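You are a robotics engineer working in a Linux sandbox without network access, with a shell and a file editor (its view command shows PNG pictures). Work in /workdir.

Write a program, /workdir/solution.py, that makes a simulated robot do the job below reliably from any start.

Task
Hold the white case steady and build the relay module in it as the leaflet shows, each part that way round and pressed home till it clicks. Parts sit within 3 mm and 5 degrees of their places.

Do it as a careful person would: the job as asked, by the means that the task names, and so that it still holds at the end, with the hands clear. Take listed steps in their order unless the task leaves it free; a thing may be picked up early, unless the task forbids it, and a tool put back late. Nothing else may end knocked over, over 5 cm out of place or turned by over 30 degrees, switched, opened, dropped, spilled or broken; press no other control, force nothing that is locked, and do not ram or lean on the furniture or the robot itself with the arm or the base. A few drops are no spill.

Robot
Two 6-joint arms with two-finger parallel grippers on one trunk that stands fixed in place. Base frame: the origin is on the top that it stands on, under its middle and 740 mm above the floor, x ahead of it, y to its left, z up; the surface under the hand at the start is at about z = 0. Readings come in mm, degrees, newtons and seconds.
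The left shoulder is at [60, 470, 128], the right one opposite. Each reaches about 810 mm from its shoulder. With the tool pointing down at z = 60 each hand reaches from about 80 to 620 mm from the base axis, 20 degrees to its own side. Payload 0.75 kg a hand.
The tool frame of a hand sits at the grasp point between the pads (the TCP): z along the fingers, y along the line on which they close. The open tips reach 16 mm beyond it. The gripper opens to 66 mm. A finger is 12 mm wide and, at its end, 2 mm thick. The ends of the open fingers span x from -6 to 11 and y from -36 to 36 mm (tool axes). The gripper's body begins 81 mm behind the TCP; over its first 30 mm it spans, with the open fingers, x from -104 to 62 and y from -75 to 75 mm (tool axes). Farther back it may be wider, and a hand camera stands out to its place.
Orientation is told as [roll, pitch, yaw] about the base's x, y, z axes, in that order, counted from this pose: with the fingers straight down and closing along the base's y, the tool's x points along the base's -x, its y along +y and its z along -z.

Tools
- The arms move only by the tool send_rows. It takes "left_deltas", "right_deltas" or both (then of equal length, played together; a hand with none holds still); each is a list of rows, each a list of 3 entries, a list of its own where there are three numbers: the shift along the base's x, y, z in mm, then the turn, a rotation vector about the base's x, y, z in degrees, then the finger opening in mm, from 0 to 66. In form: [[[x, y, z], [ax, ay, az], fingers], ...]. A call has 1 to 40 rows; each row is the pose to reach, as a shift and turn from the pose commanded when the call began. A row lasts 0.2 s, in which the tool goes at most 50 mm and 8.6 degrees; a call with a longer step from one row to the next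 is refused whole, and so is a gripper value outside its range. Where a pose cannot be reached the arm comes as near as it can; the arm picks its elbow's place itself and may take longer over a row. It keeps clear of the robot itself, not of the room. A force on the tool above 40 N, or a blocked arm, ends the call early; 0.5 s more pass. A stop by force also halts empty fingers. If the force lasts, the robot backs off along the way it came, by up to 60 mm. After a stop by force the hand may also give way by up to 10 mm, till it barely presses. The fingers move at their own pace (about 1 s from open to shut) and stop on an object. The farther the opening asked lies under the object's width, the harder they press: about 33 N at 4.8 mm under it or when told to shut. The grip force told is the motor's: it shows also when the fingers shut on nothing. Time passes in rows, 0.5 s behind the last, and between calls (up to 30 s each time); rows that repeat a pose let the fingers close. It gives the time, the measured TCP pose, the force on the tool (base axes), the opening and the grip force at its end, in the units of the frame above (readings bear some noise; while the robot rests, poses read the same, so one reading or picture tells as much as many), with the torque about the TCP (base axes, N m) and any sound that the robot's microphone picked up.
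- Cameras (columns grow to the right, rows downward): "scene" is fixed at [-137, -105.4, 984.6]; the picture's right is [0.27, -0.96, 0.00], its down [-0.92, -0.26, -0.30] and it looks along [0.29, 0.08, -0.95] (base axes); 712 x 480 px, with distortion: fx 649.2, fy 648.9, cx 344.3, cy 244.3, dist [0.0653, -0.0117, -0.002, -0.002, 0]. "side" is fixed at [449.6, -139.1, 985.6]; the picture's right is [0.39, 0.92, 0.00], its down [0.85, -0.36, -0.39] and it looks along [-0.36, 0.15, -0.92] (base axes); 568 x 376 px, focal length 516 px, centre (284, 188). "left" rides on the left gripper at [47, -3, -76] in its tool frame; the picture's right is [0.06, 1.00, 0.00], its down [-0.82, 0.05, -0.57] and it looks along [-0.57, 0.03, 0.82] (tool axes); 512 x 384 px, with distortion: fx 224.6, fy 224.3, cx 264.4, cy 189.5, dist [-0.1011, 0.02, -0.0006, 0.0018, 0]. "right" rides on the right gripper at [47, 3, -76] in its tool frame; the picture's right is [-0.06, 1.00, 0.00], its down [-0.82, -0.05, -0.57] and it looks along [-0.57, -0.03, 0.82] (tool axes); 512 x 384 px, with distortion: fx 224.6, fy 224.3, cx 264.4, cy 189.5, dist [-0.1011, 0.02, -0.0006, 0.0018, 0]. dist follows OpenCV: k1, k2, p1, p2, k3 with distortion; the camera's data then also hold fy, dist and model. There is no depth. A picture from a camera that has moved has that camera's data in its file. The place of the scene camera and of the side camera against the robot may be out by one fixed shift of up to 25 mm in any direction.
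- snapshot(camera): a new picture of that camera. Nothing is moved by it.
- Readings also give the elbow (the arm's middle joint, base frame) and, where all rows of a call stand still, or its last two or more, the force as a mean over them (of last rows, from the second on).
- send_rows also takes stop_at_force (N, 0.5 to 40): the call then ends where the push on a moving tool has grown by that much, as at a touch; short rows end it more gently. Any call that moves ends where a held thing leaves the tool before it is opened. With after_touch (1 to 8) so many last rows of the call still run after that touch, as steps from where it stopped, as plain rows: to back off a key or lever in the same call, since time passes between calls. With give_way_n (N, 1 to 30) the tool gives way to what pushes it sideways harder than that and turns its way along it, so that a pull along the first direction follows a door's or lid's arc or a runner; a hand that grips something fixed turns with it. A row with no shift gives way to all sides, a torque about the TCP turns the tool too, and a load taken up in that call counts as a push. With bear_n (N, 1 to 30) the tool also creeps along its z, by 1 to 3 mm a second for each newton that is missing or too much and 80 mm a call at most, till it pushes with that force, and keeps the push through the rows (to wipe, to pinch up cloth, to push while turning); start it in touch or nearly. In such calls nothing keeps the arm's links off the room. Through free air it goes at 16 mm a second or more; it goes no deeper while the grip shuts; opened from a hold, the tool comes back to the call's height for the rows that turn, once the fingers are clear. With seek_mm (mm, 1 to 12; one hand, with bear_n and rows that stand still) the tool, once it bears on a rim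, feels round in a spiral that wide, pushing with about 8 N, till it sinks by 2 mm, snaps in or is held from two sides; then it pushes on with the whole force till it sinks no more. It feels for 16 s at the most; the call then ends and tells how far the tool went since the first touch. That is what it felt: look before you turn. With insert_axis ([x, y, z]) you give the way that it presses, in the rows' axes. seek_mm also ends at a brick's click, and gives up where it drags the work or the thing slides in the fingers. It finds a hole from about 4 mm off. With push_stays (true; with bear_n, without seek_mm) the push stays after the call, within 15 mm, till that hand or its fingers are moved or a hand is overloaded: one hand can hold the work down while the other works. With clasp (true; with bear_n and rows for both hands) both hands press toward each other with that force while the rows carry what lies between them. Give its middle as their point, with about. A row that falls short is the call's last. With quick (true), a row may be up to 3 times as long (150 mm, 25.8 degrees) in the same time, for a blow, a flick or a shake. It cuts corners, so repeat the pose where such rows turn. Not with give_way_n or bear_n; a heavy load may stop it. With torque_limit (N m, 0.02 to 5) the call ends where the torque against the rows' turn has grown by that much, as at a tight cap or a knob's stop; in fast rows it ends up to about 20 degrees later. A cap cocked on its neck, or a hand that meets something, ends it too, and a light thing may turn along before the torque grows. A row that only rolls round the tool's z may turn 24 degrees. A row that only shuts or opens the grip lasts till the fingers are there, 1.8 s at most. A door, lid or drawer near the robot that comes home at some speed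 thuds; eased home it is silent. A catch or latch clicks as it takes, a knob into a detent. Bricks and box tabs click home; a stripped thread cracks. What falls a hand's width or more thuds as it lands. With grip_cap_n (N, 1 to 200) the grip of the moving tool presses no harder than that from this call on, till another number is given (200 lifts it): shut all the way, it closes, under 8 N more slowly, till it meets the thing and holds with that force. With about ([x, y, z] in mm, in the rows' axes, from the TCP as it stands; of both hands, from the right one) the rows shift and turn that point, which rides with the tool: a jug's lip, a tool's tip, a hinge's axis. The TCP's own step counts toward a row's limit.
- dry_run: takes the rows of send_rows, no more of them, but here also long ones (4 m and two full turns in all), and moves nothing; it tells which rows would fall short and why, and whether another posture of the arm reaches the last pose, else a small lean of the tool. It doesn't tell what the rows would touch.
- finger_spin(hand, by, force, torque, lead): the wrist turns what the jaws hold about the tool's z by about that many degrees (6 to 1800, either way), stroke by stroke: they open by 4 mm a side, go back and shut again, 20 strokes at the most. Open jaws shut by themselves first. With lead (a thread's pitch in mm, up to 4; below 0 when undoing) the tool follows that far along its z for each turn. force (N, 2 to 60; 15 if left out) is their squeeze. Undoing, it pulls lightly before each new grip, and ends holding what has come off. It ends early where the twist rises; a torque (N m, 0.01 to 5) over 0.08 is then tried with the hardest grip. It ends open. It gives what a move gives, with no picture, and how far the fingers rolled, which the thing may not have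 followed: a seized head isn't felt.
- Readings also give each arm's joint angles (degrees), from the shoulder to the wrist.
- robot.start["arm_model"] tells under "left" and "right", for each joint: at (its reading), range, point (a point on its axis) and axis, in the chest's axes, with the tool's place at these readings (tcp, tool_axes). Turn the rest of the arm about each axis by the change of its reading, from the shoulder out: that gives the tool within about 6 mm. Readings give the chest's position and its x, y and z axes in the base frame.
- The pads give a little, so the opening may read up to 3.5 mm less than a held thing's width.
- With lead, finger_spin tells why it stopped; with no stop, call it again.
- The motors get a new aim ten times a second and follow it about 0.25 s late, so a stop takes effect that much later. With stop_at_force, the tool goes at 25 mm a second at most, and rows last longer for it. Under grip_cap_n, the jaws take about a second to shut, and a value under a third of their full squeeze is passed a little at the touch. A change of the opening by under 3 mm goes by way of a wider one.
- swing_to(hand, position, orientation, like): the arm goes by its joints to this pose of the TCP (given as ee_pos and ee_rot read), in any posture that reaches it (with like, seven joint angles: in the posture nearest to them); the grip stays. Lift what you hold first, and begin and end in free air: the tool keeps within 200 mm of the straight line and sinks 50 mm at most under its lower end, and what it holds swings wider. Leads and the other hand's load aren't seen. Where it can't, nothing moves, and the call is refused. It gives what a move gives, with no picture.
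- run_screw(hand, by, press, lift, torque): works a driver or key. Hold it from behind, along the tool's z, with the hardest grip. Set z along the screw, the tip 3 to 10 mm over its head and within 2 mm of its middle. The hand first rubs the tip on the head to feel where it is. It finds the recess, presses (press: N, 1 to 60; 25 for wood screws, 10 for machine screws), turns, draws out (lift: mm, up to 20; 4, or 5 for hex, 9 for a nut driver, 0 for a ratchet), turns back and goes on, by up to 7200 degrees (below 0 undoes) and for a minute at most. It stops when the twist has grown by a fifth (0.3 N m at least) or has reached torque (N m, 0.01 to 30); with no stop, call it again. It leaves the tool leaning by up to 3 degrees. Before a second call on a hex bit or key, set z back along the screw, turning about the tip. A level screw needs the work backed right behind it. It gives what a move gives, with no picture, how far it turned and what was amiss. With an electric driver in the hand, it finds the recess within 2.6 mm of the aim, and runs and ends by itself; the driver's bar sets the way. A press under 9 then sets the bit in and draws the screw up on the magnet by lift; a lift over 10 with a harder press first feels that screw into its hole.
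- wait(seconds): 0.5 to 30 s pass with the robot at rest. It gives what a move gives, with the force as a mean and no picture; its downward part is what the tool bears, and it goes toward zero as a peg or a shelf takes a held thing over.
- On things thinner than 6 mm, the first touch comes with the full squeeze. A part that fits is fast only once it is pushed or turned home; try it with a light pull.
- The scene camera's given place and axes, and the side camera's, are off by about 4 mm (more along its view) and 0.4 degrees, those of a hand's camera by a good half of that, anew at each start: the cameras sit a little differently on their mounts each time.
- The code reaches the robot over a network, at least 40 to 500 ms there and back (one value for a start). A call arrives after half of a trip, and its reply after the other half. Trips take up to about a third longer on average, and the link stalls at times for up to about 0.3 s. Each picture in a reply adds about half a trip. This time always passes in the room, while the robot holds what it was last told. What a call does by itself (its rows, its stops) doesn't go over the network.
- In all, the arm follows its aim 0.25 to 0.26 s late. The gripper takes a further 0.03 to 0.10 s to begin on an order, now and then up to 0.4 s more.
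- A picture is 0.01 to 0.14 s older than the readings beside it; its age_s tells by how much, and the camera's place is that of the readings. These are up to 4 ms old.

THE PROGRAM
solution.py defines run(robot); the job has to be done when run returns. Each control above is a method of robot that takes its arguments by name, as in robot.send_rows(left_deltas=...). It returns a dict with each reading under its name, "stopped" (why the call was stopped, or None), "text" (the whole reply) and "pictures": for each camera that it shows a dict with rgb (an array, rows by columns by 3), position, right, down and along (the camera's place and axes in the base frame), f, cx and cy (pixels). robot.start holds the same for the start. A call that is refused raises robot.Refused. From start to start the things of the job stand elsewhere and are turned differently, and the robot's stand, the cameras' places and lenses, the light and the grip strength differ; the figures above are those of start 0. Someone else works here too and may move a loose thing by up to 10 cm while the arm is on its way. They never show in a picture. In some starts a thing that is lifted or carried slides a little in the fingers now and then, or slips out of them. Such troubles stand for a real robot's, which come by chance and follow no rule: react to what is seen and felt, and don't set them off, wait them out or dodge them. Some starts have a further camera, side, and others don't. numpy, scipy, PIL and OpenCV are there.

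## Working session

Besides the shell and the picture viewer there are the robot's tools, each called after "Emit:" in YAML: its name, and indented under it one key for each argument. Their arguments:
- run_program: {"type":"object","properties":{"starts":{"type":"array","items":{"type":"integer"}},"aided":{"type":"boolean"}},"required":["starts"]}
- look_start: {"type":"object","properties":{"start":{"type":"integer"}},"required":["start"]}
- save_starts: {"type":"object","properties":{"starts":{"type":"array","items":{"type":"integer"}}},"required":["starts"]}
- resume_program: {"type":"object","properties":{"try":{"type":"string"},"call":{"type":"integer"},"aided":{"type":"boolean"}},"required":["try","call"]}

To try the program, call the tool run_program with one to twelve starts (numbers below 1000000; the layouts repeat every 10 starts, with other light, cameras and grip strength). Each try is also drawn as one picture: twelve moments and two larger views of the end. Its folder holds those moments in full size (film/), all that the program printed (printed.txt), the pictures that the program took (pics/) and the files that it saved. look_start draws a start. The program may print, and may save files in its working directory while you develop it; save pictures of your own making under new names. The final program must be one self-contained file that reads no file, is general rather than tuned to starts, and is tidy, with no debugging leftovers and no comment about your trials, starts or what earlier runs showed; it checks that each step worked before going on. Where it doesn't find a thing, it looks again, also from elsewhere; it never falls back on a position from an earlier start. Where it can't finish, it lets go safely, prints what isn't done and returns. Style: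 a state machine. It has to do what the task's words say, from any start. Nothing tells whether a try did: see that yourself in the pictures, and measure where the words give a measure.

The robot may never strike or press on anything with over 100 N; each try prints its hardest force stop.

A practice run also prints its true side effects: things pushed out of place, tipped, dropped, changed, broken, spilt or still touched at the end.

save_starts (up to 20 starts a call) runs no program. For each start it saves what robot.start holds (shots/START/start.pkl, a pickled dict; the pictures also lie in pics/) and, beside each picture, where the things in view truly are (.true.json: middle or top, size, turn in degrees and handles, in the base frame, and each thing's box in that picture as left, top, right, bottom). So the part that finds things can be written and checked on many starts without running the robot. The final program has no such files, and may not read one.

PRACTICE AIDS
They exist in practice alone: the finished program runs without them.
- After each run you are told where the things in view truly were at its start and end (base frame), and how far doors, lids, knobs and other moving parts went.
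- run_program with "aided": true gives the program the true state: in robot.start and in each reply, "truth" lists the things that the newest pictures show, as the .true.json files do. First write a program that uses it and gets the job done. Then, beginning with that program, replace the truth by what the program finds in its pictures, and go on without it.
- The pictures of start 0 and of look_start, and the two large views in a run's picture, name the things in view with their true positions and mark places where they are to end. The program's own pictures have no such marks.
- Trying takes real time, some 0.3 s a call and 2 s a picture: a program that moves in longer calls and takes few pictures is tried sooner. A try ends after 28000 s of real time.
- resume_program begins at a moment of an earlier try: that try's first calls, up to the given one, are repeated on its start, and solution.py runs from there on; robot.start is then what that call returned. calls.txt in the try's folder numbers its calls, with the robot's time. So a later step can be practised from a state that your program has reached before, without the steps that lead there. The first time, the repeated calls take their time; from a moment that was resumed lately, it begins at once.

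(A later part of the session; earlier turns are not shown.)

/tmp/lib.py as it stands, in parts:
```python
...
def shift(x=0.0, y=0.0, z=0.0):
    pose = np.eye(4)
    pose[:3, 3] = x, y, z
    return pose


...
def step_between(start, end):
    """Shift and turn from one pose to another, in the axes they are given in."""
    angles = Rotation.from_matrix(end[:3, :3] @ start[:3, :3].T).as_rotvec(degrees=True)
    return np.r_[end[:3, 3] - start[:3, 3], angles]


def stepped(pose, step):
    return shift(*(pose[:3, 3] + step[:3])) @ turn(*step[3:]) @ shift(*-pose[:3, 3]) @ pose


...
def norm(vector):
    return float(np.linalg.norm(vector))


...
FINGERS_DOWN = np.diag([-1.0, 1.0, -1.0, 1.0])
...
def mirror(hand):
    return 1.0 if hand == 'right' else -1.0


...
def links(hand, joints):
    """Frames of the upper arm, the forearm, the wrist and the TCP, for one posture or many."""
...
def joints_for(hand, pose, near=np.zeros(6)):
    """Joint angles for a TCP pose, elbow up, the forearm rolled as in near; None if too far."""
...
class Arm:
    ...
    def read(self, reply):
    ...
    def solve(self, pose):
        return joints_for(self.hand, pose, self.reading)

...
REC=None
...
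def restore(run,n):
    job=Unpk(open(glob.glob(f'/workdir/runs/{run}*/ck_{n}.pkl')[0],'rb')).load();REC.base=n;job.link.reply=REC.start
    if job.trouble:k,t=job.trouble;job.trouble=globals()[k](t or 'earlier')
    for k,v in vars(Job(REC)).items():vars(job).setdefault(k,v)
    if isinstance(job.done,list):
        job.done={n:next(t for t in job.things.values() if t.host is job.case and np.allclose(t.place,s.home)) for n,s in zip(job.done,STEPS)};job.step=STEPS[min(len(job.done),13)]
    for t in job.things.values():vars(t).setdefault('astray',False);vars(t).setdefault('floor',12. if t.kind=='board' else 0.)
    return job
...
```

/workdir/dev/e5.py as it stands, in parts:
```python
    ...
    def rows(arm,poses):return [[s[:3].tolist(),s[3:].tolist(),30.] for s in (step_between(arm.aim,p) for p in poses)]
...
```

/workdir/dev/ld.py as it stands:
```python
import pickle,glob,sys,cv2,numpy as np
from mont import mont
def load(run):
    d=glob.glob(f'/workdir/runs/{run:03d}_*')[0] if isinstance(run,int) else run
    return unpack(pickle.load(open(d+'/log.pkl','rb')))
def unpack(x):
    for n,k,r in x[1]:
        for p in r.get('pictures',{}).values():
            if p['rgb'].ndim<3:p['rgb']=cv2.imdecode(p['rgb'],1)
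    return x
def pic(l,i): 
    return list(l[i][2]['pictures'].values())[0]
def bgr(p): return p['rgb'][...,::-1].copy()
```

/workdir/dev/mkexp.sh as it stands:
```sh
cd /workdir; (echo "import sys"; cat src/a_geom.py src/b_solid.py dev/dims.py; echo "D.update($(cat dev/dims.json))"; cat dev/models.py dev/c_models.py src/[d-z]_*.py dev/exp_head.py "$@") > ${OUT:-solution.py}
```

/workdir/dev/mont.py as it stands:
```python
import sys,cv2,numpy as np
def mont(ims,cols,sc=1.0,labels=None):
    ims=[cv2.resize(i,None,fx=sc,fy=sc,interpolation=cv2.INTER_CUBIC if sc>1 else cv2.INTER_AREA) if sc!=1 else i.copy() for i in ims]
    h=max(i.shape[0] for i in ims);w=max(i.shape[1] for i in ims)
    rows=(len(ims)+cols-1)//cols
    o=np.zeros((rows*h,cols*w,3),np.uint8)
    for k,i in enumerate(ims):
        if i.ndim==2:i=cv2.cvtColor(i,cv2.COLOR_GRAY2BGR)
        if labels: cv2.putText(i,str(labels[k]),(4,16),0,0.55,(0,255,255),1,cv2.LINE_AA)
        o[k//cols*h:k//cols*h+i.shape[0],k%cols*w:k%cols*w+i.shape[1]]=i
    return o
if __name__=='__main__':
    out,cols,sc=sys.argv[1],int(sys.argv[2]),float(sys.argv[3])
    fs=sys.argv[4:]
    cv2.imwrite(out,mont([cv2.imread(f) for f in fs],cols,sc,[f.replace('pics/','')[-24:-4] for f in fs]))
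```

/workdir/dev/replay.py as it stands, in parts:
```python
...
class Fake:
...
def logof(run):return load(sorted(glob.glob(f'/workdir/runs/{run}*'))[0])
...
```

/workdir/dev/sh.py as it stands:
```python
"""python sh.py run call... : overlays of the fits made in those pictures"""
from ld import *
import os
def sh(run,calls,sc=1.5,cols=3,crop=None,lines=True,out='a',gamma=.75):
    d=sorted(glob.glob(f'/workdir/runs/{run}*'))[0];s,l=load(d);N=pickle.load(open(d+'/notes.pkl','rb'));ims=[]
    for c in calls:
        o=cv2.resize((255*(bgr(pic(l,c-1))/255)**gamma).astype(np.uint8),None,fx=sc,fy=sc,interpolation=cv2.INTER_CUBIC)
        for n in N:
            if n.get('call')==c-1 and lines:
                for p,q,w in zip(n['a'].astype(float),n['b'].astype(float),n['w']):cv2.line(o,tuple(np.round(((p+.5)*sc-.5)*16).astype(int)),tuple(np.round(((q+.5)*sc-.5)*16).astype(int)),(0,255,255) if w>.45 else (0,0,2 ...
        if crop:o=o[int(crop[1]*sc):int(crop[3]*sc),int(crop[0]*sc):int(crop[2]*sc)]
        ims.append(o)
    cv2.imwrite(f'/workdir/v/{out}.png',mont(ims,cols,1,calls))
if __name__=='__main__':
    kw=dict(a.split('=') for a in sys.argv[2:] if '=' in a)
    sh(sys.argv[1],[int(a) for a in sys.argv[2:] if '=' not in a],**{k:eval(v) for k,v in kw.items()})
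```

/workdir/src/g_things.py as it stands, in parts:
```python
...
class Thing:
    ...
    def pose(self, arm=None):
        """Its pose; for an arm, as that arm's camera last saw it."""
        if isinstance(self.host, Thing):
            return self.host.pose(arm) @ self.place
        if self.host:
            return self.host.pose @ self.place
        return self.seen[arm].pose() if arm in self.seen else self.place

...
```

```bash
cd /workdir; ls runs | tail -3; grep -v "^   see\|^   rate" runs/034_start22/trace.txt | cut -c1-220 | head -170
```

```text
032_start22
033_start22
034_start22
state State.BRACE ['board', 'orange relay 1', 'blue relay 1', 'blue relay 2', 'orange relay 2', 'converter', 'fuse', 'radio', 'hood', 'display', 'front plug 1', 'front plug 2']
CK 483 (0) CHOOSE back plug 1 0s
CK 483 (0) SET_DOWN back plug 1 1s
CK 491 (8) CHOOSE back plug 1 17s
CK 491 (8) MAKE_ROOM back plug 1 32s
 chart [-0.5 -0.2  0.1  1.7  2.8  1.3 -0.7 -0.1  0.6  2.   1.8 -4.4] [-14.6  12.   -2.9] [('tray', 241, -286, -125), ('case', 197, 23, -66), ('leaflet', 452, 97, -103), ('plug 3', 70, -89, 59), ('plug 4', 140, -230, 120)
CK 512 (29) CHOOSE back plug 1 76s
  plan 12 take 16 plug 3 y-90p-6 hold 13 y20p-52 x -64
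CK 512 (29) HOLD back plug 1 78s
CK 515 (32) PICK back plug 1 85s
PICK: the plug 3 has moved
CK 517 (34) RECOVER back plug 1 88s
CK 523 (40) CHOOSE back plug 1 93s
  plan 12 take 16 plug 4 y-90p-6 hold 13 y20p-52 x -64
CK 523 (40) HOLD back plug 1 94s
CK 524 (41) PICK back plug 1 97s
CK 534 (51) BRACE back plug 1 108s
CK 553 (70) ALIGN back plug 1 135s
  offset 74 14.4 [ 0.7  0.  -7.9] [-0.6 -0.5  0.1]
  offset 78 11.0 [-2.   0.   4.2] [-0.3  0.6  0.4]
  offset 81 11.2 [-0.3  0.   0.2] [-0.   0.1  0.1]
CK 564 (81) PRESS back plug 1 165s
  offset 81 11.2 [-0.3  0.   0.2] [-0.   0.1  0.1]
  offset 83 8.0 [ 1.   0.  -1.9] [ 0.1 -0.1  0.1]
  offset 85 5.9 [-0.1  0.  -2. ] [-0.3  0.2  2.4]
  ! 86 ['heard: snap']
  offset 87 1.2 [-0.   0.  -1.9] [-1.   0.6 -0. ]
  offset 89 2.7 [-0.1  0.  -1.1] [-1.3  0.5  0.2]
CK 572 (89) RELEASE back plug 1 183s
CK 576 (93) CHOOSE back plug 1 189s
  plan 0 take 2 plug 3 y90p-12 hold 2 y-100p34 x 59
CK 576 (93) RELAY back plug 2 219s
CK 597 (114) CHOOSE back plug 2 288s
  plan 10 take 15 plug 3 y90p-18 hold 11 y-80p24 x 62
CK 597 (114) HOLD back plug 2 289s
CK 598 (115) PICK back plug 2 292s
CK 609 (126) BRACE back plug 2 303s
CK 623 (140) ALIGN back plug 2 324s
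  offset 144 16.7 [ 2.2  0.  -4.2] [-0.4 -0.5 -0.4]
  offset 147 10.7 [-0.9  0.   0.1] [ 0.1 -0.1  0.1]
  offset 151 10.6 [0.4 0.  1.2] [-0.2 -0.1  0.2]
  offset 155 8.8 [ 2.   0.  -5.9] [-0.6 -0.6 -0.2]
  offset 159 10.6 [ 0.3  0.  -0.8] [ 0.2  0.  -0.1]
CK 642 (159) PRESS back plug 2 375s
  offset 159 10.6 [ 0.3  0.  -0.8] [ 0.2  0.  -0.1]
  offset 161 7.5 [-1.   0.   1.5] [ 0.5  0.4 -0.2]
  offset 163 7.7 [-0.7  0.   2. ] [ 0.2  0.5 -0.7]
  offset 165 5.8 [ 0.6  0.  -0.1] [-4.2  0.2 -3.1]
PRESS: the case is not where it was
CK 650 (167) RECOVER back plug 2 392s
  offset 169 -1.0 [-16.7   0.   14.9] [0.3 3.3 0.4]
CK 657 (174) CHOOSE back plug 2 428s
  plan 10 take 15 plug 3 y90p-18 hold 11 y-80p24 x 62
CK 657 (174) FIND back plug 2 428s
 chart [-0.4 -0.3  0.3  1.5  2.7  1.6 -0.6  0.1  0.4  1.9  1.9 -4.5] [-14.2  12.9  -3.1] [('tray', 242, -286, -125), ('case', 180, 25, -37), ('leaflet', 452, 97, -103)]
CK 661 (178) CHOOSE back plug 2 441s
CK 661 (178) SET_DOWN back plug 2 441s
CK 669 (186) CHOOSE back plug 2 460s
  plan 2 take 14 plug 3 y90p-6 hold 3 y-120p34 x 4
CK 669 (186) MAKE_ROOM back plug 2 478s
 chart [-0.4 -0.3  0.3  1.5  2.7  1.6 -0.6  0.1  0.4  1.9  1.9 -4.5] [-14.3  13.   -3.2] [('tray', 242, -286, -125), ('case', 194, 12, -46), ('leaflet', 452, 97, -103), ('plug 3', 140, -230, -60)]
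CK 684 (201) CHOOSE back plug 2 533s
  plan 10 take 15 plug 3 y90p-12 hold 10 y-100p34 x 9
CK 684 (201) HOLD back plug 2 534s
CK 685 (202) PICK back plug 2 539s
CK 696 (213) BRACE back plug 2 554s
CK 708 (225) ALIGN back plug 2 590s
  offset 229 14.5 [ 2.   0.  -8.9] [-0.6 -0.5 -0.5]
  offset 233 10.3 [ 0.4  0.  -1.2] [-0.5 -0.4  0.2]
  offset 237 11.5 [-0.4  0.   3. ] [0.5 0.2 0.3]
  offset 241 10.2 [ 0.   0.  -3.4] [-0.1 -0.2  0.2]
  offset 245 12.5 [-0.3  0.   1.7] [0.4 0.  0.2]
  offset 249 9.3 [ 1.5  0.  -3. ] [-0.2 -0.4  0.1]
ALIGN: the plug 3 would not line up
CK 735 (252) RECOVER back plug 2 712s
  offset 254 13.5 [-1.2  0.   7.7] [0.8 0.2 0.4]
CK 743 (260) CHOOSE back plug 2 751s
  plan 10 take 16 plug 3 y90p-12 hold 10 y-100p34 x 9
CK 743 (260) HOLD back plug 2 752s
CK 743 (260) PICK back plug 2 752s
CK 743 (260) BRACE back plug 2 752s
CK 754 (271) ALIGN back plug 2 779s
ALIGN: no free way for the right arm
CK 754 (271) RECOVER back plug 2 779s
  offset 273 -245.9 [208.2   0.  186.3] [  -1.   -12.  -178.7]
CK 759 (276) CHOOSE back plug 2 800s
  plan 10 take 16 plug 3 y90p-12 hold 10 y-100p34 x 9
CK 759 (276) HOLD back plug 2 801s
CK 759 (276) PICK back plug 2 801s
CK 759 (276) BRACE back plug 2 801s
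CK 773 (290) ALIGN back plug 2 830s
ALIGN: no free way for the right arm
CK 773 (290) RECOVER back plug 2 830s
  offset 292 -246.3 [208.4   0.  187.3] [  -0.8  -11.9 -178.6]
CK 778 (295) CHOOSE back plug 2 850s
  plan 10 take 16 plug 3 y90p-12 hold 10 y-100p34 x 9
CK 778 (295) HOLD back plug 2 851s
CK 778 (295) PICK back plug 2 851s
CK 778 (295) BRACE back plug 2 851s
CK 786 (303) ALIGN back plug 2 879s
ALIGN: no free way for the right arm
CK 786 (303) RECOVER back plug 2 879s
  offset 305 -246.6 [208.5   0.  188.2] [  -0.8  -11.7 -178.7]
CK 791 (308) CHOOSE back plug 2 895s
  plan 10 take 16 plug 3 y90p-12 hold 10 y-100p34 x 9
CK 791 (308) HOLD back plug 2 896s
CK 791 (308) PICK back plug 2 896s
CK 791 (308) BRACE back plug 2 896s
CK 799 (316) ALIGN back plug 2 915s
ALIGN: no free way for the right arm
CK 799 (316) RECOVER back plug 2 915s
  offset 317 -246.7 [208.5   0.  189. ] [  -0.8  -11.7 -178.7]
CK 803 (320) CHOOSE back plug 2 927s
  plan 10 take 16 plug 3 y90p-12 hold 10 y-100p34 x 9
CK 803 (320) HOLD back plug 2 928s
CK 803 (320) PICK back plug 2 928s
CK 803 (320) BRACE back plug 2 928s
CK 817 (334) ALIGN back plug 2 947s
ALIGN: no free way for the right arm
CK 817 (334) RECOVER back plug 2 947s
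  offset 336 -247.0 [208.5   0.  189.5] [  -0.8  -11.5 -178.7]
CK 822 (339) CHOOSE back plug 2 960s
  plan 10 take 16 plug 3 y90p-12 hold 10 y-100p34 x 9
CK 822 (339) HOLD back plug 2 961s
CK 822 (339) PICK back plug 2 961s
CK 822 (339) BRACE back plug 2 961s
CK 833 (350) ALIGN back plug 2 980s
ALIGN: no free way for the right arm
CK 833 (350) RECOVER back plug 2 980s
  offset 351 -247.3 [208.5   0.  189.7] [  -0.8  -11.7 -178.6]
CK 837 (354) CHOOSE back plug 2 990s
  plan 10 take 16 plug 3 y90p-12 hold 10 y-100p34 x 9
CK 837 (354) HOLD back plug 2 991s
CK 837 (354) PICK back plug 2 991s
CK 837 (354) BRACE back plug 2 991s
CK 851 (368) ALIGN back plug 2 1007s
ALIGN: no free way for the right arm
CK 851 (368) RECOVER back plug 2 1007s
  offset 369 -247.4 [208.4   0.  189.8] [  -0.8  -11.5 -178.7]
CK 855 (372) CHOOSE back plug 2 1017s
  plan 10 take 16 plug 3 y90p-12 hold 10 y-100p34 x 9
CK 855 (372) HOLD back plug 2 1018s
CK 855 (372) PICK back plug 2 1018s
CK 855 (372) BRACE back plug 2 1018s
CK 876 (393) ALIGN back plug 2 1043s
ALIGN: no free way for the right arm
CK 876 (393) RECOVER back plug 2 1043s
  offset 394 -247.4 [208.5   0.  189.9] [  -0.8  -11.5 -178.7]
CK 880 (397) CHOOSE back plug 2 1053s
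  plan 10 take 16 plug 3 y90p-12 hold 10 y-100p34 x 9
CK 880 (397) HOLD back plug 2 1054s
CK 880 (397) PICK back plug 2 1054s
CK 880 (397) BRACE back plug 2 1054s
CK 893 (410) ALIGN back plug 2 1070s
ALIGN: no free way for the right arm
CK 893 (410) RECOVER back plug 2 1070s
  offset 411 -247.4 [208.5   0.  189.8] [  -0.8  -11.5 -178.7]
CK 897 (414) CHOOSE back plug 2 1080s
  plan 10 take 16 plug 3 y90p-12 hold 10 y-100p34 x 9
CK 897 (414) FINISH back plug 2 1080s
 chart [-0.3 -0.3  0.3  1.6  2.7  1.6 -0.5  0.1  0.4  1.9  1.9 -4.6] [-14.5  13.3  -3.3] [('tray', 241, -285, -125), ('case', 195, 14, -45), ('leaflet', 451, 97, -103)]
CK 897 (414) SET_DOWN back plug 2 1080s
CK 904 (421) CHOOSE back plug 2 1089s
  plan 10 take 16 plug 3 y90p-12 hold 10 y-100p34 x 9
CK 904 (421) FINISH back plug 2 1089s
 chart [-0.3 -0.3  0.3  1.6  2.7  1.6 -0.5  0.1  0.4  1.9  1.9 -4.6] [-14.5  13.3  -3.3] [('tray', 241, -285, -125), ('case', 195, 14, -45), ('leaflet', 451, 97, -103), ('plug 3', 140, -230, -30)]
Not done: back plug 2
real 1090s cpu 121s
```

View /workdir/runs/034_start22/film.png

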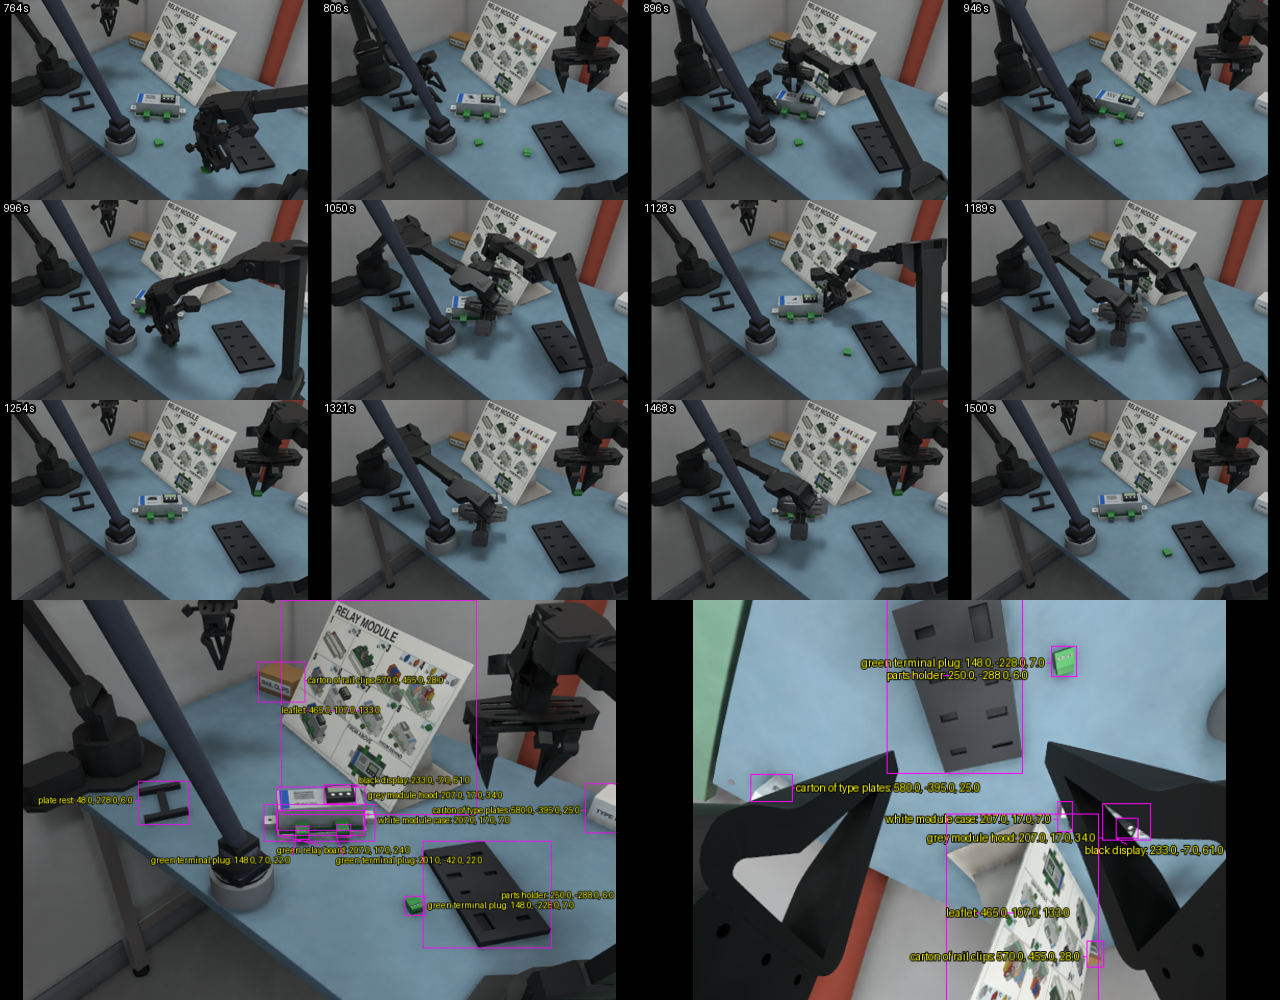

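```bash
cd /workdir/dev; sed -n '/CK 642/,/CK 657/p' ../runs/034_start22/trace.txt | cut -c1-200; python3 sh.py 034 140 159 161 163 165 167 sc=1.1 cols=3; python3 - <<'EOF'
from ld import *
s,l=load('/workdir/runs/034_start22')
for i in range(136,168):
    n,k,r=l[i]
    if n!='snapshot':print(i+1,n,'L',r['left_ee_pos'],r['left_joint angles'],'R',r['right_ee_pos'],r['right_joint angles'],r.get('heard'))
EOF
```

```text
CK 642 (159) PRESS back plug 2 375s
  offset 159 10.6 [ 0.3  0.  -0.8] [ 0.2  0.  -0.1]
   see 161 plug 3 sup 0.63 n 90 [-0. -0. -0.  0.  0. -0.] tilt 1.7 z 16.3
   see 161 case sup 0.69 n 296 [ 0.1  0.1  0.  -0.   0.   0. ] tilt 2.3 z 1.1
  offset 161 7.5 [-1.   0.   1.5] [ 0.5  0.4 -0.2]
   see 163 plug 3 sup 0.64 n 90 [-0. -0. -0.  0.  0. -0.] tilt 1.8 z 17.7
   see 163 case sup 0.70 n 297 [ 0.1 -1.1  0.7  0.2  0.1  0.6] tilt 2.0 z 1.8
  offset 163 7.7 [-0.7  0.   2. ] [ 0.2  0.5 -0.7]
   see 165 plug 3 sup 0.64 n 96 [-0. -0.  0.  0.  0. -0.] tilt 2.4 z 21.0
   see 165 case sup 0.33 n 307 [-2.5 -1.8  4.   0.   0.1  0. ] tilt 2.0 z 5.8
   see 165 case sup 0.54 n 276 [-2.5 -3.6  2.2  4.   1.1  3.3] tilt 2.1 z 4.0
  offset 165 5.8 [ 0.6  0.  -0.1] [-4.2  0.2 -3.1]
   see 167 plug 3 sup 0.65 n 96 [ 0.   0.   0.   0.1  0.  -0. ] tilt 3.6 z 33.6
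   see 167 case sup 0.12 n 357 [-3.1 -3.1  2.2 -0.   0.1  0. ] tilt 2.2 z 6.1
   see 167 case sup 0.15 n 342 [ 1.2 -7.2  1.3 -1.4  1.  -1.7] tilt 1.8 z 5.1
PRESS: the case is not where it was
CK 650 (167) RECOVER back plug 2 392s
  offset 169 -1.0 [-16.7   0.   14.9] [0.3 3.3 0.4]
CK 657 (174) CHOOSE back plug 2 428s
138 send_rows L [158.1, -65.5, 16.9] [88.3, 52.9, 0.0, 49.7, -24.3, 87.2, -62.4] R [237.7, -288.9, 236.8] [47.1, -21.5, 0.0, 110.1, -2.0, 88.9, 6.1] None
140 send_rows L [159.2, -64.9, 16.6] [88.1, 52.8, 0.0, 49.7, -24.0, 87.2, -62.3] R [237.7, -289.0, 237.1] [47.1, -21.6, 0.0, 110.1, -2.0, 89.0, 6.1] None
141 send_rows L [159.4, -64.0, 17.0] [88.1, 52.6, 0.0, 50.1, -24.1, 87.1, -62.1] R [276.9, 23.3, 76.9] [62.5, 50.9, 0.0, 39.2, 10.4, 99.3, -131.8] None
143 send_rows L [159.5, -64.0, 17.5] [88.1, 52.5, 0.0, 50.1, -24.1, 87.0, -62.1] R [277.2, 22.1, 31.2] [62.2, 56.7, 0.0, 37.4, 10.9, 99.3, -132.5] None
145 send_rows L [159.6, -64.2, 17.9] [88.1, 52.5, 0.0, 50.2, -24.1, 87.0, -62.1] R [271.7, 21.5, 32.8] [62.6, 55.1, 0.0, 40.1, 10.9, 98.0, -132.5] None
146 send_rows L [159.6, -64.2, 18.1] [88.1, 52.4, 0.0, 50.2, -24.1, 87.0, -62.1] R [271.0, 22.4, 36.1] [62.8, 54.6, 0.0, 40.5, 10.9, 97.6, -132.5] None
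148 send_rows L [159.6, -64.2, 18.4] [88.1, 52.4, 0.0, 50.2, -24.1, 87.0, -62.1] R [270.6, 21.6, 35.2] [62.8, 54.4, 0.0, 40.9, 11.0, 97.5, -132.5] None
149 send_rows L [159.7, -64.2, 18.6] [88.1, 52.4, 0.0, 50.2, -24.1, 87.0, -62.1] R [272.7, 23.0, 39.4] [62.6, 54.4, 0.0, 40.1, 11.0, 97.7, -132.7] None
150 send_rows L [159.8, -64.3, 18.8] [88.1, 52.4, 0.0, 50.2, -24.1, 87.0, -62.1] R [271.4, 21.5, 37.1] [62.6, 54.4, 0.0, 40.6, 11.0, 97.8, -132.7] None
152 send_rows L [159.8, -64.3, 19.1] [88.1, 52.3, 0.0, 50.2, -24.2, 87.0, -62.1] R [271.9, 21.6, 34.5] [62.6, 54.4, 0.0, 41.0, 10.9, 97.1, -132.5] None
153 send_rows L [159.6, -64.4, 19.4] [88.1, 52.3, 0.0, 50.2, -24.2, 87.0, -62.1] R [272.1, 22.2, 38.5] [62.6, 54.3, 0.0, 40.3, 10.9, 97.7, -132.4] None
154 send_rows L [159.7, -64.4, 19.7] [88.1, 52.3, 0.0, 50.3, -24.2, 87.0, -62.1] R [270.2, 19.5, 29.5] [62.7, 54.7, 0.0, 41.5, 11.0, 97.2, -132.5] None
156 send_rows L [159.7, -64.5, 19.9] [88.1, 52.2, 0.0, 50.3, -24.2, 87.0, -62.1] R [272.8, 23.8, 36.6] [62.7, 54.6, 0.0, 40.2, 10.9, 97.3, -132.6] None
157 send_rows L [159.8, -64.5, 20.1] [88.1, 52.2, 0.0, 50.3, -24.2, 87.0, -62.1] R [271.0, 20.6, 33.8] [62.7, 54.2, 0.0, 41.6, 10.9, 97.0, -132.6] None
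158 send_rows L [159.8, -64.5, 20.2] [88.0, 52.2, 0.0, 50.3, -24.2, 87.0, -62.1] R [271.4, 21.4, 35.0] [62.7, 54.1, 0.0, 41.5, 10.9, 96.9, -132.6] None
160 send_rows L [159.9, -64.7, 20.6] [88.0, 52.1, 0.0, 50.3, -24.2, 86.9, -62.1] R [268.3, 21.5, 37.5] [62.9, 52.8, 0.0, 43.5, 11.0, 95.6, -132.5] None
162 send_rows L [159.7, -64.2, 21.9] [88.1, 52.0, 0.0, 50.3, -24.2, 87.2, -62.1] R [267.8, 21.4, 38.8] [62.9, 52.7, 0.0, 43.4, 11.2, 95.8, -132.6] None
164 send_rows L [164.8, -64.8, 25.4] [88.0, 52.0, 0.0, 50.0, -25.5, 87.3, -62.1] R [262.7, 23.7, 42.0] [63.2, 52.5, 0.0, 43.3, 11.9, 96.0, -133.3] None
166 send_rows L [173.9, -64.8, 28.3] [87.2, 51.8, 0.0, 50.0, -26.2, 87.1, -62.0] R [243.0, 33.6, 55.5] [65.9, 48.2, 0.0, 48.3, 11.2, 91.3, -135.6] None
168 wait L [174.1, -64.9, 28.2] [87.2, 51.8, 0.0, 49.9, -26.2, 87.1, -62.0] R [242.7, 33.7, 55.8] [65.9, 48.1, 0.0, 48.4, 11.2, 91.3, -135.6] NoneTraceback (most recent call last):
  File "/workdir/dev/sh.py", line 16, in <module>
    sh(sys.argv[1],[int(a) for a in sys.argv[2:] if '=' not in a],**{k:eval(v) for k,v in kw.items()})
    ~~^^^^^^^^^^^^^^^^^^^^^^^^^^^^^^^^^^^^^^^^^^^^^^^^^^^^^^^^^^^^^^^^^^^^^^^^^^^^^^^^^^^^^^^^^^^^^^^^
  File "/workdir/dev/sh.py", line 7, in sh
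    o=cv2.resize((255*(bgr(pic(l,c-1))/255)**gamma).astype(np.uint8),None,fx=sc,fy=sc,interpolation=cv2.INTER_CUBIC)
                           ~~~^^^^^^^
  File "/workdir/dev/ld.py", line 12, in pic
    return list(l[i][2]['pictures'].values())[0]
           ~~~~~~~~~~~~~~~~~~~~~~~~~~~~~~~~~~^^^
IndexError: list index out of range
```

```bash
cd /workdir/dev; OUT=/tmp/lib.py sh mkexp.sh; cat > aims.py <<'EOF'
"""python aims.py run ck first last hand: aimed joints minus read joints"""
exec(open('replay.py').read())
def aims(run,ck,local,last,hand):
    global REC
    s,l=logof(run);REC=Fake(s);job=restore(run,ck);arm=job.arms[hand];out=[]
    for i in range(local,last):
        n,k,r=l[i]
        if 'left_ee_pos' not in r or n=='snapshot':continue
        before=arm.reading;arm.read(r);rows=k.get(hand+'_deltas')
        if n=='swing_to' and k['hand']==hand:
            p=shift(*k['position']);p[:3,:3]=Rotation.from_euler('xyz',k['orientation'],degrees=True).as_matrix();arm.aim=p@FINGERS_DOWN
        if rows:arm.aim=stepped(arm.aim,np.r_[rows[-1][0],rows[-1][1]])
        if 'is now the measured' in r['text'] and rows:arm.aim=arm.read_pose
        out.append((i+1,r['t'],len(rows or []),arm.reading,arm.reading-before,arm.lead(),arm.band()))
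    return out
if __name__=='__main__':
    np.set_printoptions(precision=2)
    for i,t,n,q,m,lead,band in aims(sys.argv[1],*map(int,sys.argv[2:5]),sys.argv[5]):print(i,t,n,'q',q[:3],'moved',m,'lead',lead,'band',band[1].round(2))
EOF
python3 aims.py 034 623 140 167 right; echo; python3 aims.py 034 708 225 252 right; echo;  python3 aims.py 034 623 140 167 left | sed -n '1~4p'
```

```text
141 1025.2 29 q [62.48 50.92 39.13] moved [  15.39   72.58  -71.07   12.38   10.52 -137.89] lead [ 0.07 -0.31  0.09  0.18  0.06 -0.2 ] band 1.12
143 1028.1 7 q [62.2  56.68 37.36] moved [-0.28  5.76 -1.77  0.54 -0.02 -0.6 ] lead [-0.18 -0.47 -0.54  0.27  0.14 -0.2 ] band 1.14
145 1029.7 4 q [62.66 55.16 39.98] moved [ 0.45 -1.52  2.62  0.07 -1.33 -0.05] lead [ 0.17 -3.23  0.44  0.21 -0.34 -0.15] band 1.14
146 1030.7 2 q [62.78 54.53 40.48] moved [ 0.12 -0.63  0.5  -0.04 -0.42 -0.04] lead [ 0.14 -2.92 -0.12  0.25  0.09 -0.11] band 1.13
148 1031.9 2 q [62.77 54.38 40.96] moved [-0.01 -0.15  0.48  0.02 -0.2   0.02] lead [-0.16 -2.23 -0.46  0.23  0.29 -0.13] band 1.13
149 1032.9 2 q [62.62 54.41 40.04] moved [-0.14  0.02 -0.92  0.05  0.39 -0.24] lead [-0.11 -2.17 -0.33  0.18 -0.1   0.11] band 1.13
150 1034.3 4 q [62.66 54.47 40.45] moved [0.04 0.06 0.41 0.04 0.08 0.03] lead [ 0.08 -0.51  0.29  0.14 -0.18  0.07] band 1.13
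152 1035.9 4 q [62.65 54.42 41.  ] moved [-0.01 -0.04  0.54 -0.1  -0.68  0.17] lead [-0.05 -2.75  0.12  0.24 -0.16 -0.1 ] band 1.13
153 1036.9 2 q [62.66 54.34 40.37] moved [ 0.01 -0.08 -0.63  0.01  0.55  0.15] lead [ 0.12 -2.86  0.67  0.23 -0.72 -0.25] band 1.13
154 1038.5 5 q [62.68 54.68 41.6 ] moved [ 0.02  0.34  1.23  0.06 -0.59 -0.1 ] lead [ 0.13 -0.66 -0.11  0.17 -0.13 -0.15] band 1.13
156 1040.4 5 q [62.67 54.48 40.39] moved [-0.01 -0.19 -1.21 -0.07 -0.02 -0.2 ] lead [-0.05 -3.1  -0.17  0.24 -0.11  0.05] band 1.13
157 1041.4 2 q [62.69 54.17 41.64] moved [ 0.02 -0.31  1.24 -0.01 -0.18  0.02] lead [ 0.14 -2.97 -0.11  0.26  0.07  0.04] band 1.13
158 1042.4 2 q [62.69 54.09 41.51] moved [ 0.   -0.08 -0.12 -0.01 -0.09  0.05] lead [ 0.09 -1.62 -1.08  0.26  0.15 -0.01] band 1.13
160 1044.6 7 q [62.93 52.83 43.4 ] moved [ 0.24 -1.26  1.89  0.13 -1.21  0.04] lead [ 0.27 -2.9  -0.14  0.27  0.28 -0.02] band 1.13
162 1046.5 5 q [62.93 52.69 43.44] moved [-0.   -0.14  0.04  0.12  0.11 -0.07] lead [ 1.13 -2.54 -0.43  1.34  0.83 -0.04] band 1.13
164 1048.1 4 q [63.26 52.48 43.33] moved [ 0.33 -0.21 -0.12  0.74  0.25 -0.7 ] lead [ 1.63 -2.52 -0.04  1.41  0.84  0.21] band 1.13
166 1050.2 5 q [65.89 48.15 48.4 ] moved [ 2.63 -4.33  5.08 -0.78 -4.75 -2.36] lead [ 1.37 -1.98  0.34  1.05  1.07  0.18] band 1.11

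226 1179.3 33 q [66.59 57.45 27.55] moved [  19.58   78.87  -82.57    4.21   16.04 -159.2 ] lead [ 0.16 -2.3   0.84  0.14 -0.73 -0.14] band 1.14
228 1182.4 7 q [66.65 60.21 29.97] moved [ 0.05  2.76  2.42  0.17 -3.84 -0.36] lead [ 0.12 -0.23 -0.8   0.26  0.19 -0.14] band 1.15
230 1184.3 5 q [66.94 57.73 33.85] moved [ 0.29 -2.47  3.88  0.24 -1.54 -0.13] lead [ 0.24 -2.75 -0.57  0.02  0.24 -0.01] band 1.15
231 1185.5 3 q [66.94 57.24 33.25] moved [ 0.01 -0.5  -0.6  -0.03 -0.24 -0.1 ] lead [-0.06 -2.5  -1.03  0.05  0.47  0.09] band 1.14
232 1187.1 5 q [66.93 57.88 33.18] moved [-0.02  0.64 -0.07 -0.17  0.76  0.18] lead [-0.11 -0.92  0.25  0.23 -0.29 -0.09] band 1.15
234 1188.8 4 q [66.91 57.27 34.24] moved [-0.02 -0.61  1.07  0.15 -0.99 -0.1 ] lead [-0.01 -3.33  0.26  0.07 -0.49  0.  ] band 1.14
235 1189.8 2 q [66.9  56.61 34.94] moved [-0.01 -0.66  0.7  -0.1  -0.66 -0.  ] lead [-0.14 -2.8  -0.38  0.17  0.17  0.  ] band 1.14
236 1191.1 4 q [66.9  56.73 34.43] moved [ 0.    0.12 -0.51  0.08  0.58 -0.07] lead [-0.01 -0.08 -1.24  0.09  0.54  0.08] band 1.14
238 1192.4 2 q [66.91 57.04 34.33] moved [ 0.01  0.31 -0.1  -0.21  0.01  0.07] lead [-0.16 -0.07 -0.9   0.3   0.53  0.01] band 1.14
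239 1193.4 2 q [66.87 57.   33.69] moved [-0.04 -0.04 -0.64  0.09  0.86 -0.  ] lead [ 0.17 -0.93  0.15  0.21 -0.34  0.01] band 1.14
240 1194.6 3 q [66.94 57.62 34.1 ] moved [ 0.06  0.63  0.41  0.02 -0.6   0.1 ] lead [ 0.16 -0.05 -0.64  0.18  0.27 -0.09] band 1.15
242 1196.0 3 q [66.9  57.38 32.82] moved [-0.03 -0.25 -1.28  0.07  0.82 -0.03] lead [-0.08 -0.58 -0.77  0.11  0.21 -0.06] band 1.14
243 1197.2 3 q [66.88 58.21 33.38] moved [-0.02  0.83  0.56  0.08  0.03  0.07] lead [-0.08 -0.39 -0.48  0.03  0.18 -0.13] band 1.15
244 1198.8 5 q [66.89 57.84 32.67] moved [ 0.   -0.37 -0.71 -0.15 -0.08 -0.03] lead [-0.12 -2.65 -0.87  0.19  0.26 -0.1 ] band 1.15
246 1200.3 3 q [66.84 57.91 33.71] moved [-0.05  0.07  1.04  0.14 -0.17 -0.01] lead [ 0.19 -1.85 -0.81  0.04  0.43 -0.09] band 1.15
247 1201.5 3 q [66.88 57.48 33.02] moved [ 0.04 -0.43 -0.69 -0.01 -0.23  0.04] lead [ 0.13 -2.43 -1.2   0.06  0.65 -0.13] band 1.15
248 1203.1 5 q [66.9  57.63 34.06] moved [ 0.02  0.15  1.04 -0.16  0.02 -0.  ] lead [-0.09 -0.61 -0.98  0.22  0.63 -0.13] band 1.15
250 1204.3 2 q [66.87 58.13 32.23] moved [-0.02  0.5  -1.83  0.06  0.85 -0.13] lead [ 0.24 -0.3  -1.08  0.16  0.34  0.01] band 1.15
251 1205.3 2 q [66.95 58.02 33.04] moved [ 0.07 -0.11  0.81  0.04 -0.17 -0.07] lead [ 0.23 -0.69 -1.05  0.12  0.5   0.08] band 1.15
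252 1206.5 3 q [66.95 58.08 30.98] moved [ 0.    0.06 -2.06  0.04  0.75  0.04] lead [-0.02 -0.96 -0.11  0.08 -0.25  0.03] band 1.15

141 1025.2 0 q [88.05 52.54 50.21] moved [-0.02 -0.3   0.5  -0.02 -0.2   0.25] lead [-0.27 -2.31 -0.53 -0.23  0.11  0.07] band 1.12
148 1031.9 0 q [88.06 52.37 50.28] moved [ 0.01 -0.11  0.16 -0.05 -0.13  0.03] lead [-0.28 -2.14 -0.59 -0.16  0.14  0.01] band 1.12
153 1036.9 0 q [88.07 52.27 50.27] moved [ 0.02  0.01 -0.07  0.    0.07 -0.01] lead [-0.29 -2.04 -0.59 -0.11  0.13  0.04] band 1.12
158 1042.4 0 q [88.03 52.15 50.32] moved [-0.03 -0.05  0.06  0.08 -0.06 -0.03] lead [-0.25 -1.92 -0.64 -0.17  0.18  0.01] band 1.12
166 1050.2 5 q [87.22 51.82 49.91] moved [-0.74 -0.16 -0.1  -0.68 -0.17  0.13] lead [-2.61 -0.63 -0.28 -1.96  0.75 -0.06] band 1.12
```

```bash
cd /workdir/dev; cat > ikfit.py <<'EOF'
exec(open('replay.py').read())
def seq(run,ck,local,last,hand):
    global REC
    s,l=logof(run);REC=Fake(s);job=restore(run,ck);arm=job.arms[hand];out=[];q0=arm.solve(arm.aim)
    for i in range(local,last):
        n,k,r=l[i]
        if 'left_ee_pos' not in r or n=='snapshot':continue
        arm.read(r);rows=k.get(hand+'_deltas')
        if not rows:continue
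        poses=[arm.aim]+[stepped(arm.aim,np.r_[x[0],x[1]]) for x in rows];arm.aim=poses[-1]
        out.append((poses,arm.reading.copy()))
    return q0,out
S=[seq('034',623,140,161,'right'),seq('034',708,225,253,'right'),seq('034',553,70,82,'right')]
def jac(hand,q):
    u,f,w,t=links(hand,q);s=mirror(hand)
    ax=np.array([s*u[:3,2]*0+[0,0,s],u[:3,1],u[:3,1],s*f[:3,0],f[:3,1],s*w[:3,0]]);pt=np.array([u[:3,3],u[:3,3],f[:3,3],f[:3,3],w[:3,3],w[:3,3]])
    return np.r_[np.cross(ax,t[:3,3]-pt).T/1000,ax.T],t
def ik(q,pose,lam,tp,tr,w,minit,maxit=60):
    for it in range(maxit):
        J,t=jac('right',q);e=np.r_[(pose[:3,3]-t[:3,3])/1000,cv2.Rodrigues(pose[:3,:3]@t[:3,:3].T)[0].ravel()]
        if it>=minit and norm(e[:3])<tp and norm(e[3:])<tr:break
        J[3:]*=w;e[3:]*=w
        q=q+np.degrees(J.T@np.linalg.solve(J@J.T+lam**2*np.eye(6),e))
    return q
def sim(par,ticks,show=False):
    out=[]
    for q0,calls in S:
        q=q0
        for poses,read in calls:
            if len(poses)>20:poses=poses[-6:];q=joints_for('right',poses[0],read)
            for a,b in zip(poses,poses[1:]):
                st=step_between(a,b)
                for k in range(1,ticks+1):q=ik(q,stepped(a,st*k/ticks),*par)
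            out.append(q-read)
    out=np.array(out)
    if show:print(out.round(2))
    return out.std(axis=0)
np.set_printoptions(precision=2)
print('exact',sim((1e-3,1e-6,1e-5,1,0),1))
R=[]
for ticks in(1,2):
  for lam in(.03,.05,.08,.12):
    for tp in(3e-4,5e-4,1e-3,2e-3):
      for tr in(3e-3,2e-2):
        for w in(.3,1):
          for minit in(0,):
            R.append((sim((lam,tp,tr,w,minit),ticks),ticks,lam,tp,tr,w,minit))
for r in sorted(R,key=lambda r:r[0][4])[:12]:print(r)
EOF
timeout 500 python3 ikfit.py
```

```text
exact [0.15 1.15 0.6  0.12 0.41 0.12]
(array([0.15, 1.07, 0.46, 0.12, 0.36, 0.11]), 1, 0.05, 0.0005, 0.003, 0.3, 0)
(array([0.15, 1.07, 0.46, 0.12, 0.36, 0.11]), 1, 0.05, 0.0005, 0.02, 0.3, 0)
(array([0.14, 1.06, 0.46, 0.12, 0.36, 0.11]), 2, 0.08, 0.0005, 0.003, 0.3, 0)
(array([0.14, 1.06, 0.46, 0.12, 0.36, 0.11]), 2, 0.08, 0.0005, 0.02, 0.3, 0)
(array([0.14, 1.05, 0.47, 0.12, 0.36, 0.11]), 1, 0.08, 0.0005, 0.003, 0.3, 0)
(array([0.14, 1.05, 0.47, 0.12, 0.36, 0.11]), 1, 0.08, 0.0005, 0.02, 0.3, 0)
(array([0.14, 1.07, 0.46, 0.12, 0.36, 0.11]), 1, 0.05, 0.001, 0.003, 1, 0)
(array([0.14, 1.07, 0.46, 0.12, 0.36, 0.11]), 1, 0.05, 0.001, 0.02, 1, 0)
(array([0.15, 1.09, 0.48, 0.12, 0.36, 0.12]), 2, 0.08, 0.0005, 0.003, 1, 0)
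(array([0.15, 1.09, 0.48, 0.12, 0.36, 0.12]), 2, 0.08, 0.0005, 0.02, 1, 0)
(array([0.15, 1.11, 0.5 , 0.12, 0.36, 0.12]), 1, 0.05, 0.0003, 0.003, 0.3, 0)
(array([0.15, 1.11, 0.5 , 0.12, 0.36, 0.12]), 1, 0.05, 0.0003, 0.02, 0.3, 0)
```

```bash
cd /workdir/dev; cat > /tmp/q.py <<'EOF'
exec(open('ikfit.py').read().split("np.set_printoptions")[0])
np.set_printoptions(precision=2)
for q0,calls in S[:2]:
    for poses,read in calls[1:]:
        a,b=joints_for('right',poses[0],read),joints_for('right',poses[-1],read)
        st=step_between(poses[0],poses[-1])
        print(len(poses)-1,'step',st,'daim',(b-a)[[1,2,4]],'aim',b[[1,2,4]],'read',read[[1,2,4]],'lead',(b-read)[[1,2,4]],'sum',(b-read)[[1,2,4]].sum().round(2))
    print()
s,l=logof('034');print(l[238][2]['text']);print(l[238][1])
EOF
python3 /tmp/q.py
```

```text
Traceback (most recent call last):
  File "/tmp/q.py", line 1, in <module>
    exec(open('ikfit.py').read().split("np.set_printoptions")[0])
    ~~~~^^^^^^^^^^^^^^^^^^^^^^^^^^^^^^^^^^^^^^^^^^^^^^^^^^^^^^^^^
  File "<string>", line 1, in <module>
  File "<string>", line 4, in <module>
ModuleNotFoundError: No module named 'mont'
```

```bash
cd /workdir/dev; PYTHONPATH=. python3 /tmp/q.py
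```

```text
Traceback (most recent call last):
  File "/tmp/q.py", line 1, in <module>
    exec(open('ikfit.py').read().split("np.set_printoptions")[0])
    ~~~~^^^^^^^^^^^^^^^^^^^^^^^^^^^^^^^^^^^^^^^^^^^^^^^^^^^^^^^^^
  File "<string>", line 1, in <module>
  File "<string>", line 3, in <module>
  File "<string>", line 7, in <module>
ModuleNotFoundError: No module named 'cv2'
```

```bash
cd /workdir/dev; cat > q.py <<'EOF'
exec(open('ikfit.py').read().split("np.set_printoptions")[0])
np.set_printoptions(precision=2)
def sim2(par):
    return np.array([ik(read,poses[-1],*par)-read for q0,calls in S for poses,read in calls])
R=[]
for lam in(.02,.03,.05,.08,.12,.2):
    for tp in(3e-4,5e-4,1e-3,2e-3):
      for tr in(3e-3,2e-2):
        for w in(.1,.3,1):
            R.append((sim2((lam,tp,tr,w,0)).std(axis=0),lam,tp,tr,w))
for r in sorted(R,key=lambda r:r[0][4])[:8]:print(r)
# the resting arm: does it move by itself?
s,l=logof('034')
for i in range(160,176):
    n,k,r=l[i]
    if 'left_ee_pos' in r:print(i+1,n,r['t'],r['right_joint angles'],r['right_ee_pos'],r['right_ee_rot'])
for i in range(226,252):
    n,k,r=l[i]
    if n=='snapshot':
        p=list(r['pictures'].values())[0];print(i+1,n,r.get('t'),r.get('right_joint angles'),p['position'],p.get('age_s'))
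    else:print(i+1,n,r['t'],r['right_joint angles'],r['right_ee_pos'])
EOF
python3 q.py
```

```text
(array([0.14, 1.02, 0.25, 0.11, 0.19, 0.09]), 0.05, 0.0003, 0.02, 0.1)
(array([0.14, 0.94, 0.27, 0.11, 0.19, 0.09]), 0.12, 0.002, 0.02, 0.3)
(array([0.14, 0.95, 0.26, 0.12, 0.2 , 0.1 ]), 0.12, 0.002, 0.003, 1)
(array([0.14, 0.95, 0.26, 0.12, 0.2 , 0.1 ]), 0.12, 0.002, 0.02, 1)
(array([0.15, 1.08, 0.32, 0.12, 0.2 , 0.11]), 0.03, 0.0003, 0.02, 0.1)
(array([0.13, 0.96, 0.31, 0.1 , 0.2 , 0.08]), 0.2, 0.002, 0.02, 0.3)
(array([0.14, 1.01, 0.24, 0.11, 0.2 , 0.1 ]), 0.08, 0.002, 0.02, 0.3)
(array([0.14, 1.08, 0.3 , 0.12, 0.2 , 0.11]), 0.03, 0.0005, 0.02, 0.1)
162 send_rows 1046.5 [62.9, 52.7, 0.0, 43.4, 11.2, 95.8, -132.6] [267.8, 21.4, 38.8] [1.2, -16.3, -164.7]
164 send_rows 1048.1 [63.2, 52.5, 0.0, 43.3, 11.9, 96.0, -133.3] [262.7, 23.7, 42.0] [0.4, -16.8, -163.5]
166 send_rows 1050.2 [65.9, 48.2, 0.0, 48.3, 11.2, 91.3, -135.6] [243.0, 33.6, 55.5] [-2.5, -13.4, -158.7]
168 wait 1052.2 [65.9, 48.1, 0.0, 48.4, 11.2, 91.3, -135.6] [242.7, 33.7, 55.8] [-2.5, -13.4, -158.7]
169 send_rows 1053.4 [65.6, 48.0, 0.0, 48.1, 10.8, 90.7, -135.7] [247.9, 35.3, 58.0] [-3.0, -12.5, -159.0]
170 send_rows 1055.2 [65.5, 47.7, 0.0, 39.0, 11.0, 99.7, -133.7] [249.5, 36.1, 108.5] [-3.2, -12.3, -159.3]
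171 send_rows 1062.3 [47.1, -22.7, 0.0, 110.6, -1.6, 88.3, 5.8] [235.5, -289.1, 239.3] [-1.2, -3.9, 41.3]
172 send_rows 1063.9 [47.1, -22.7, 0.0, 110.7, -1.7, 88.3, 6.0] [235.6, -289.4, 239.2] [-1.3, -3.9, 41.1]
173 send_rows 1065.5 [47.1, -22.7, 0.0, 110.7, -1.7, 88.3, 6.0] [235.5, -289.5, 239.1] [-1.3, -3.9, 41.1]
174 send_rows 1070.7 [47.1, -22.8, 0.0, 110.8, -1.7, 88.3, 6.0] [235.5, -290.0, 239.1] [-1.3, -4.0, 41.1]
227 snapshot None None [317.1  77.  135.5] 0.028
228 send_rows 1182.4 [66.6, 60.2, 0.0, 30.0, 2.3, 100.5, -153.0] [271.8, 40.7, 28.4]
229 snapshot None None [317.   80.8  93.4] 0.014
230 send_rows 1184.3 [67.0, 57.7, 0.0, 33.9, 2.5, 98.9, -153.2] [266.8, 38.3, 33.4]
231 send_rows 1185.5 [66.9, 57.4, 0.0, 33.0, 2.5, 98.9, -153.3] [268.3, 41.7, 40.8]
232 send_rows 1187.1 [66.9, 57.9, 0.0, 33.2, 2.4, 99.5, -153.1] [267.7, 38.3, 35.4]
233 snapshot None None [312.6  78.4 101.5] 0.031
234 send_rows 1188.8 [66.9, 57.3, 0.0, 34.3, 2.5, 98.5, -153.2] [267.6, 39.0, 35.7]
235 send_rows 1189.8 [66.9, 56.5, 0.0, 35.2, 2.4, 97.7, -153.2] [268.3, 39.6, 38.4]
236 send_rows 1191.1 [66.9, 56.7, 0.0, 34.6, 2.5, 98.3, -153.2] [267.9, 39.4, 40.0]
237 snapshot None None [312.8  78.1 106.7] 0.038
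238 send_rows 1192.4 [66.9, 56.9, 0.0, 34.5, 2.3, 98.3, -153.2] [268.4, 39.0, 37.5]
239 send_rows 1193.4 [66.9, 57.0, 0.0, 33.7, 2.4, 99.3, -153.2] [268.2, 38.4, 41.4]
240 send_rows 1194.6 [66.9, 57.5, 0.0, 34.3, 2.4, 98.6, -153.1] [267.4, 38.3, 33.1]
241 snapshot None None [312.4  78.1  99.3] 0.015
242 send_rows 1196.0 [66.9, 57.4, 0.0, 32.7, 2.5, 99.6, -153.1] [268.3, 40.2, 41.9]
243 send_rows 1197.2 [66.9, 58.0, 0.0, 33.8, 2.5, 99.3, -153.1] [266.9, 37.1, 31.4]
244 send_rows 1198.8 [66.9, 57.9, 0.0, 32.6, 2.4, 99.5, -153.1] [268.7, 40.0, 38.1]
245 snapshot None None [313.7  79.3 105.2] 0.03
246 send_rows 1200.3 [66.9, 57.9, 0.0, 33.7, 2.5, 99.3, -153.1] [267.4, 37.1, 32.6]
247 send_rows 1201.5 [66.9, 57.6, 0.0, 32.9, 2.5, 99.1, -153.1] [268.6, 40.8, 39.7]
248 send_rows 1203.1 [66.9, 57.6, 0.0, 34.1, 2.4, 99.1, -153.1] [267.4, 37.0, 33.5]
249 snapshot None None [312.9  77.   99.2] 0.014
250 send_rows 1204.3 [66.9, 58.0, 0.0, 32.5, 2.4, 99.7, -153.2] [268.5, 39.5, 37.7]
251 send_rows 1205.3 [67.0, 58.0, 0.0, 33.1, 2.4, 99.8, -153.3] [266.9, 37.9, 34.9]
252 send_rows 1206.5 [67.0, 58.0, 0.0, 31.2, 2.5, 100.4, -153.3] [268.5, 42.0, 44.3]
```

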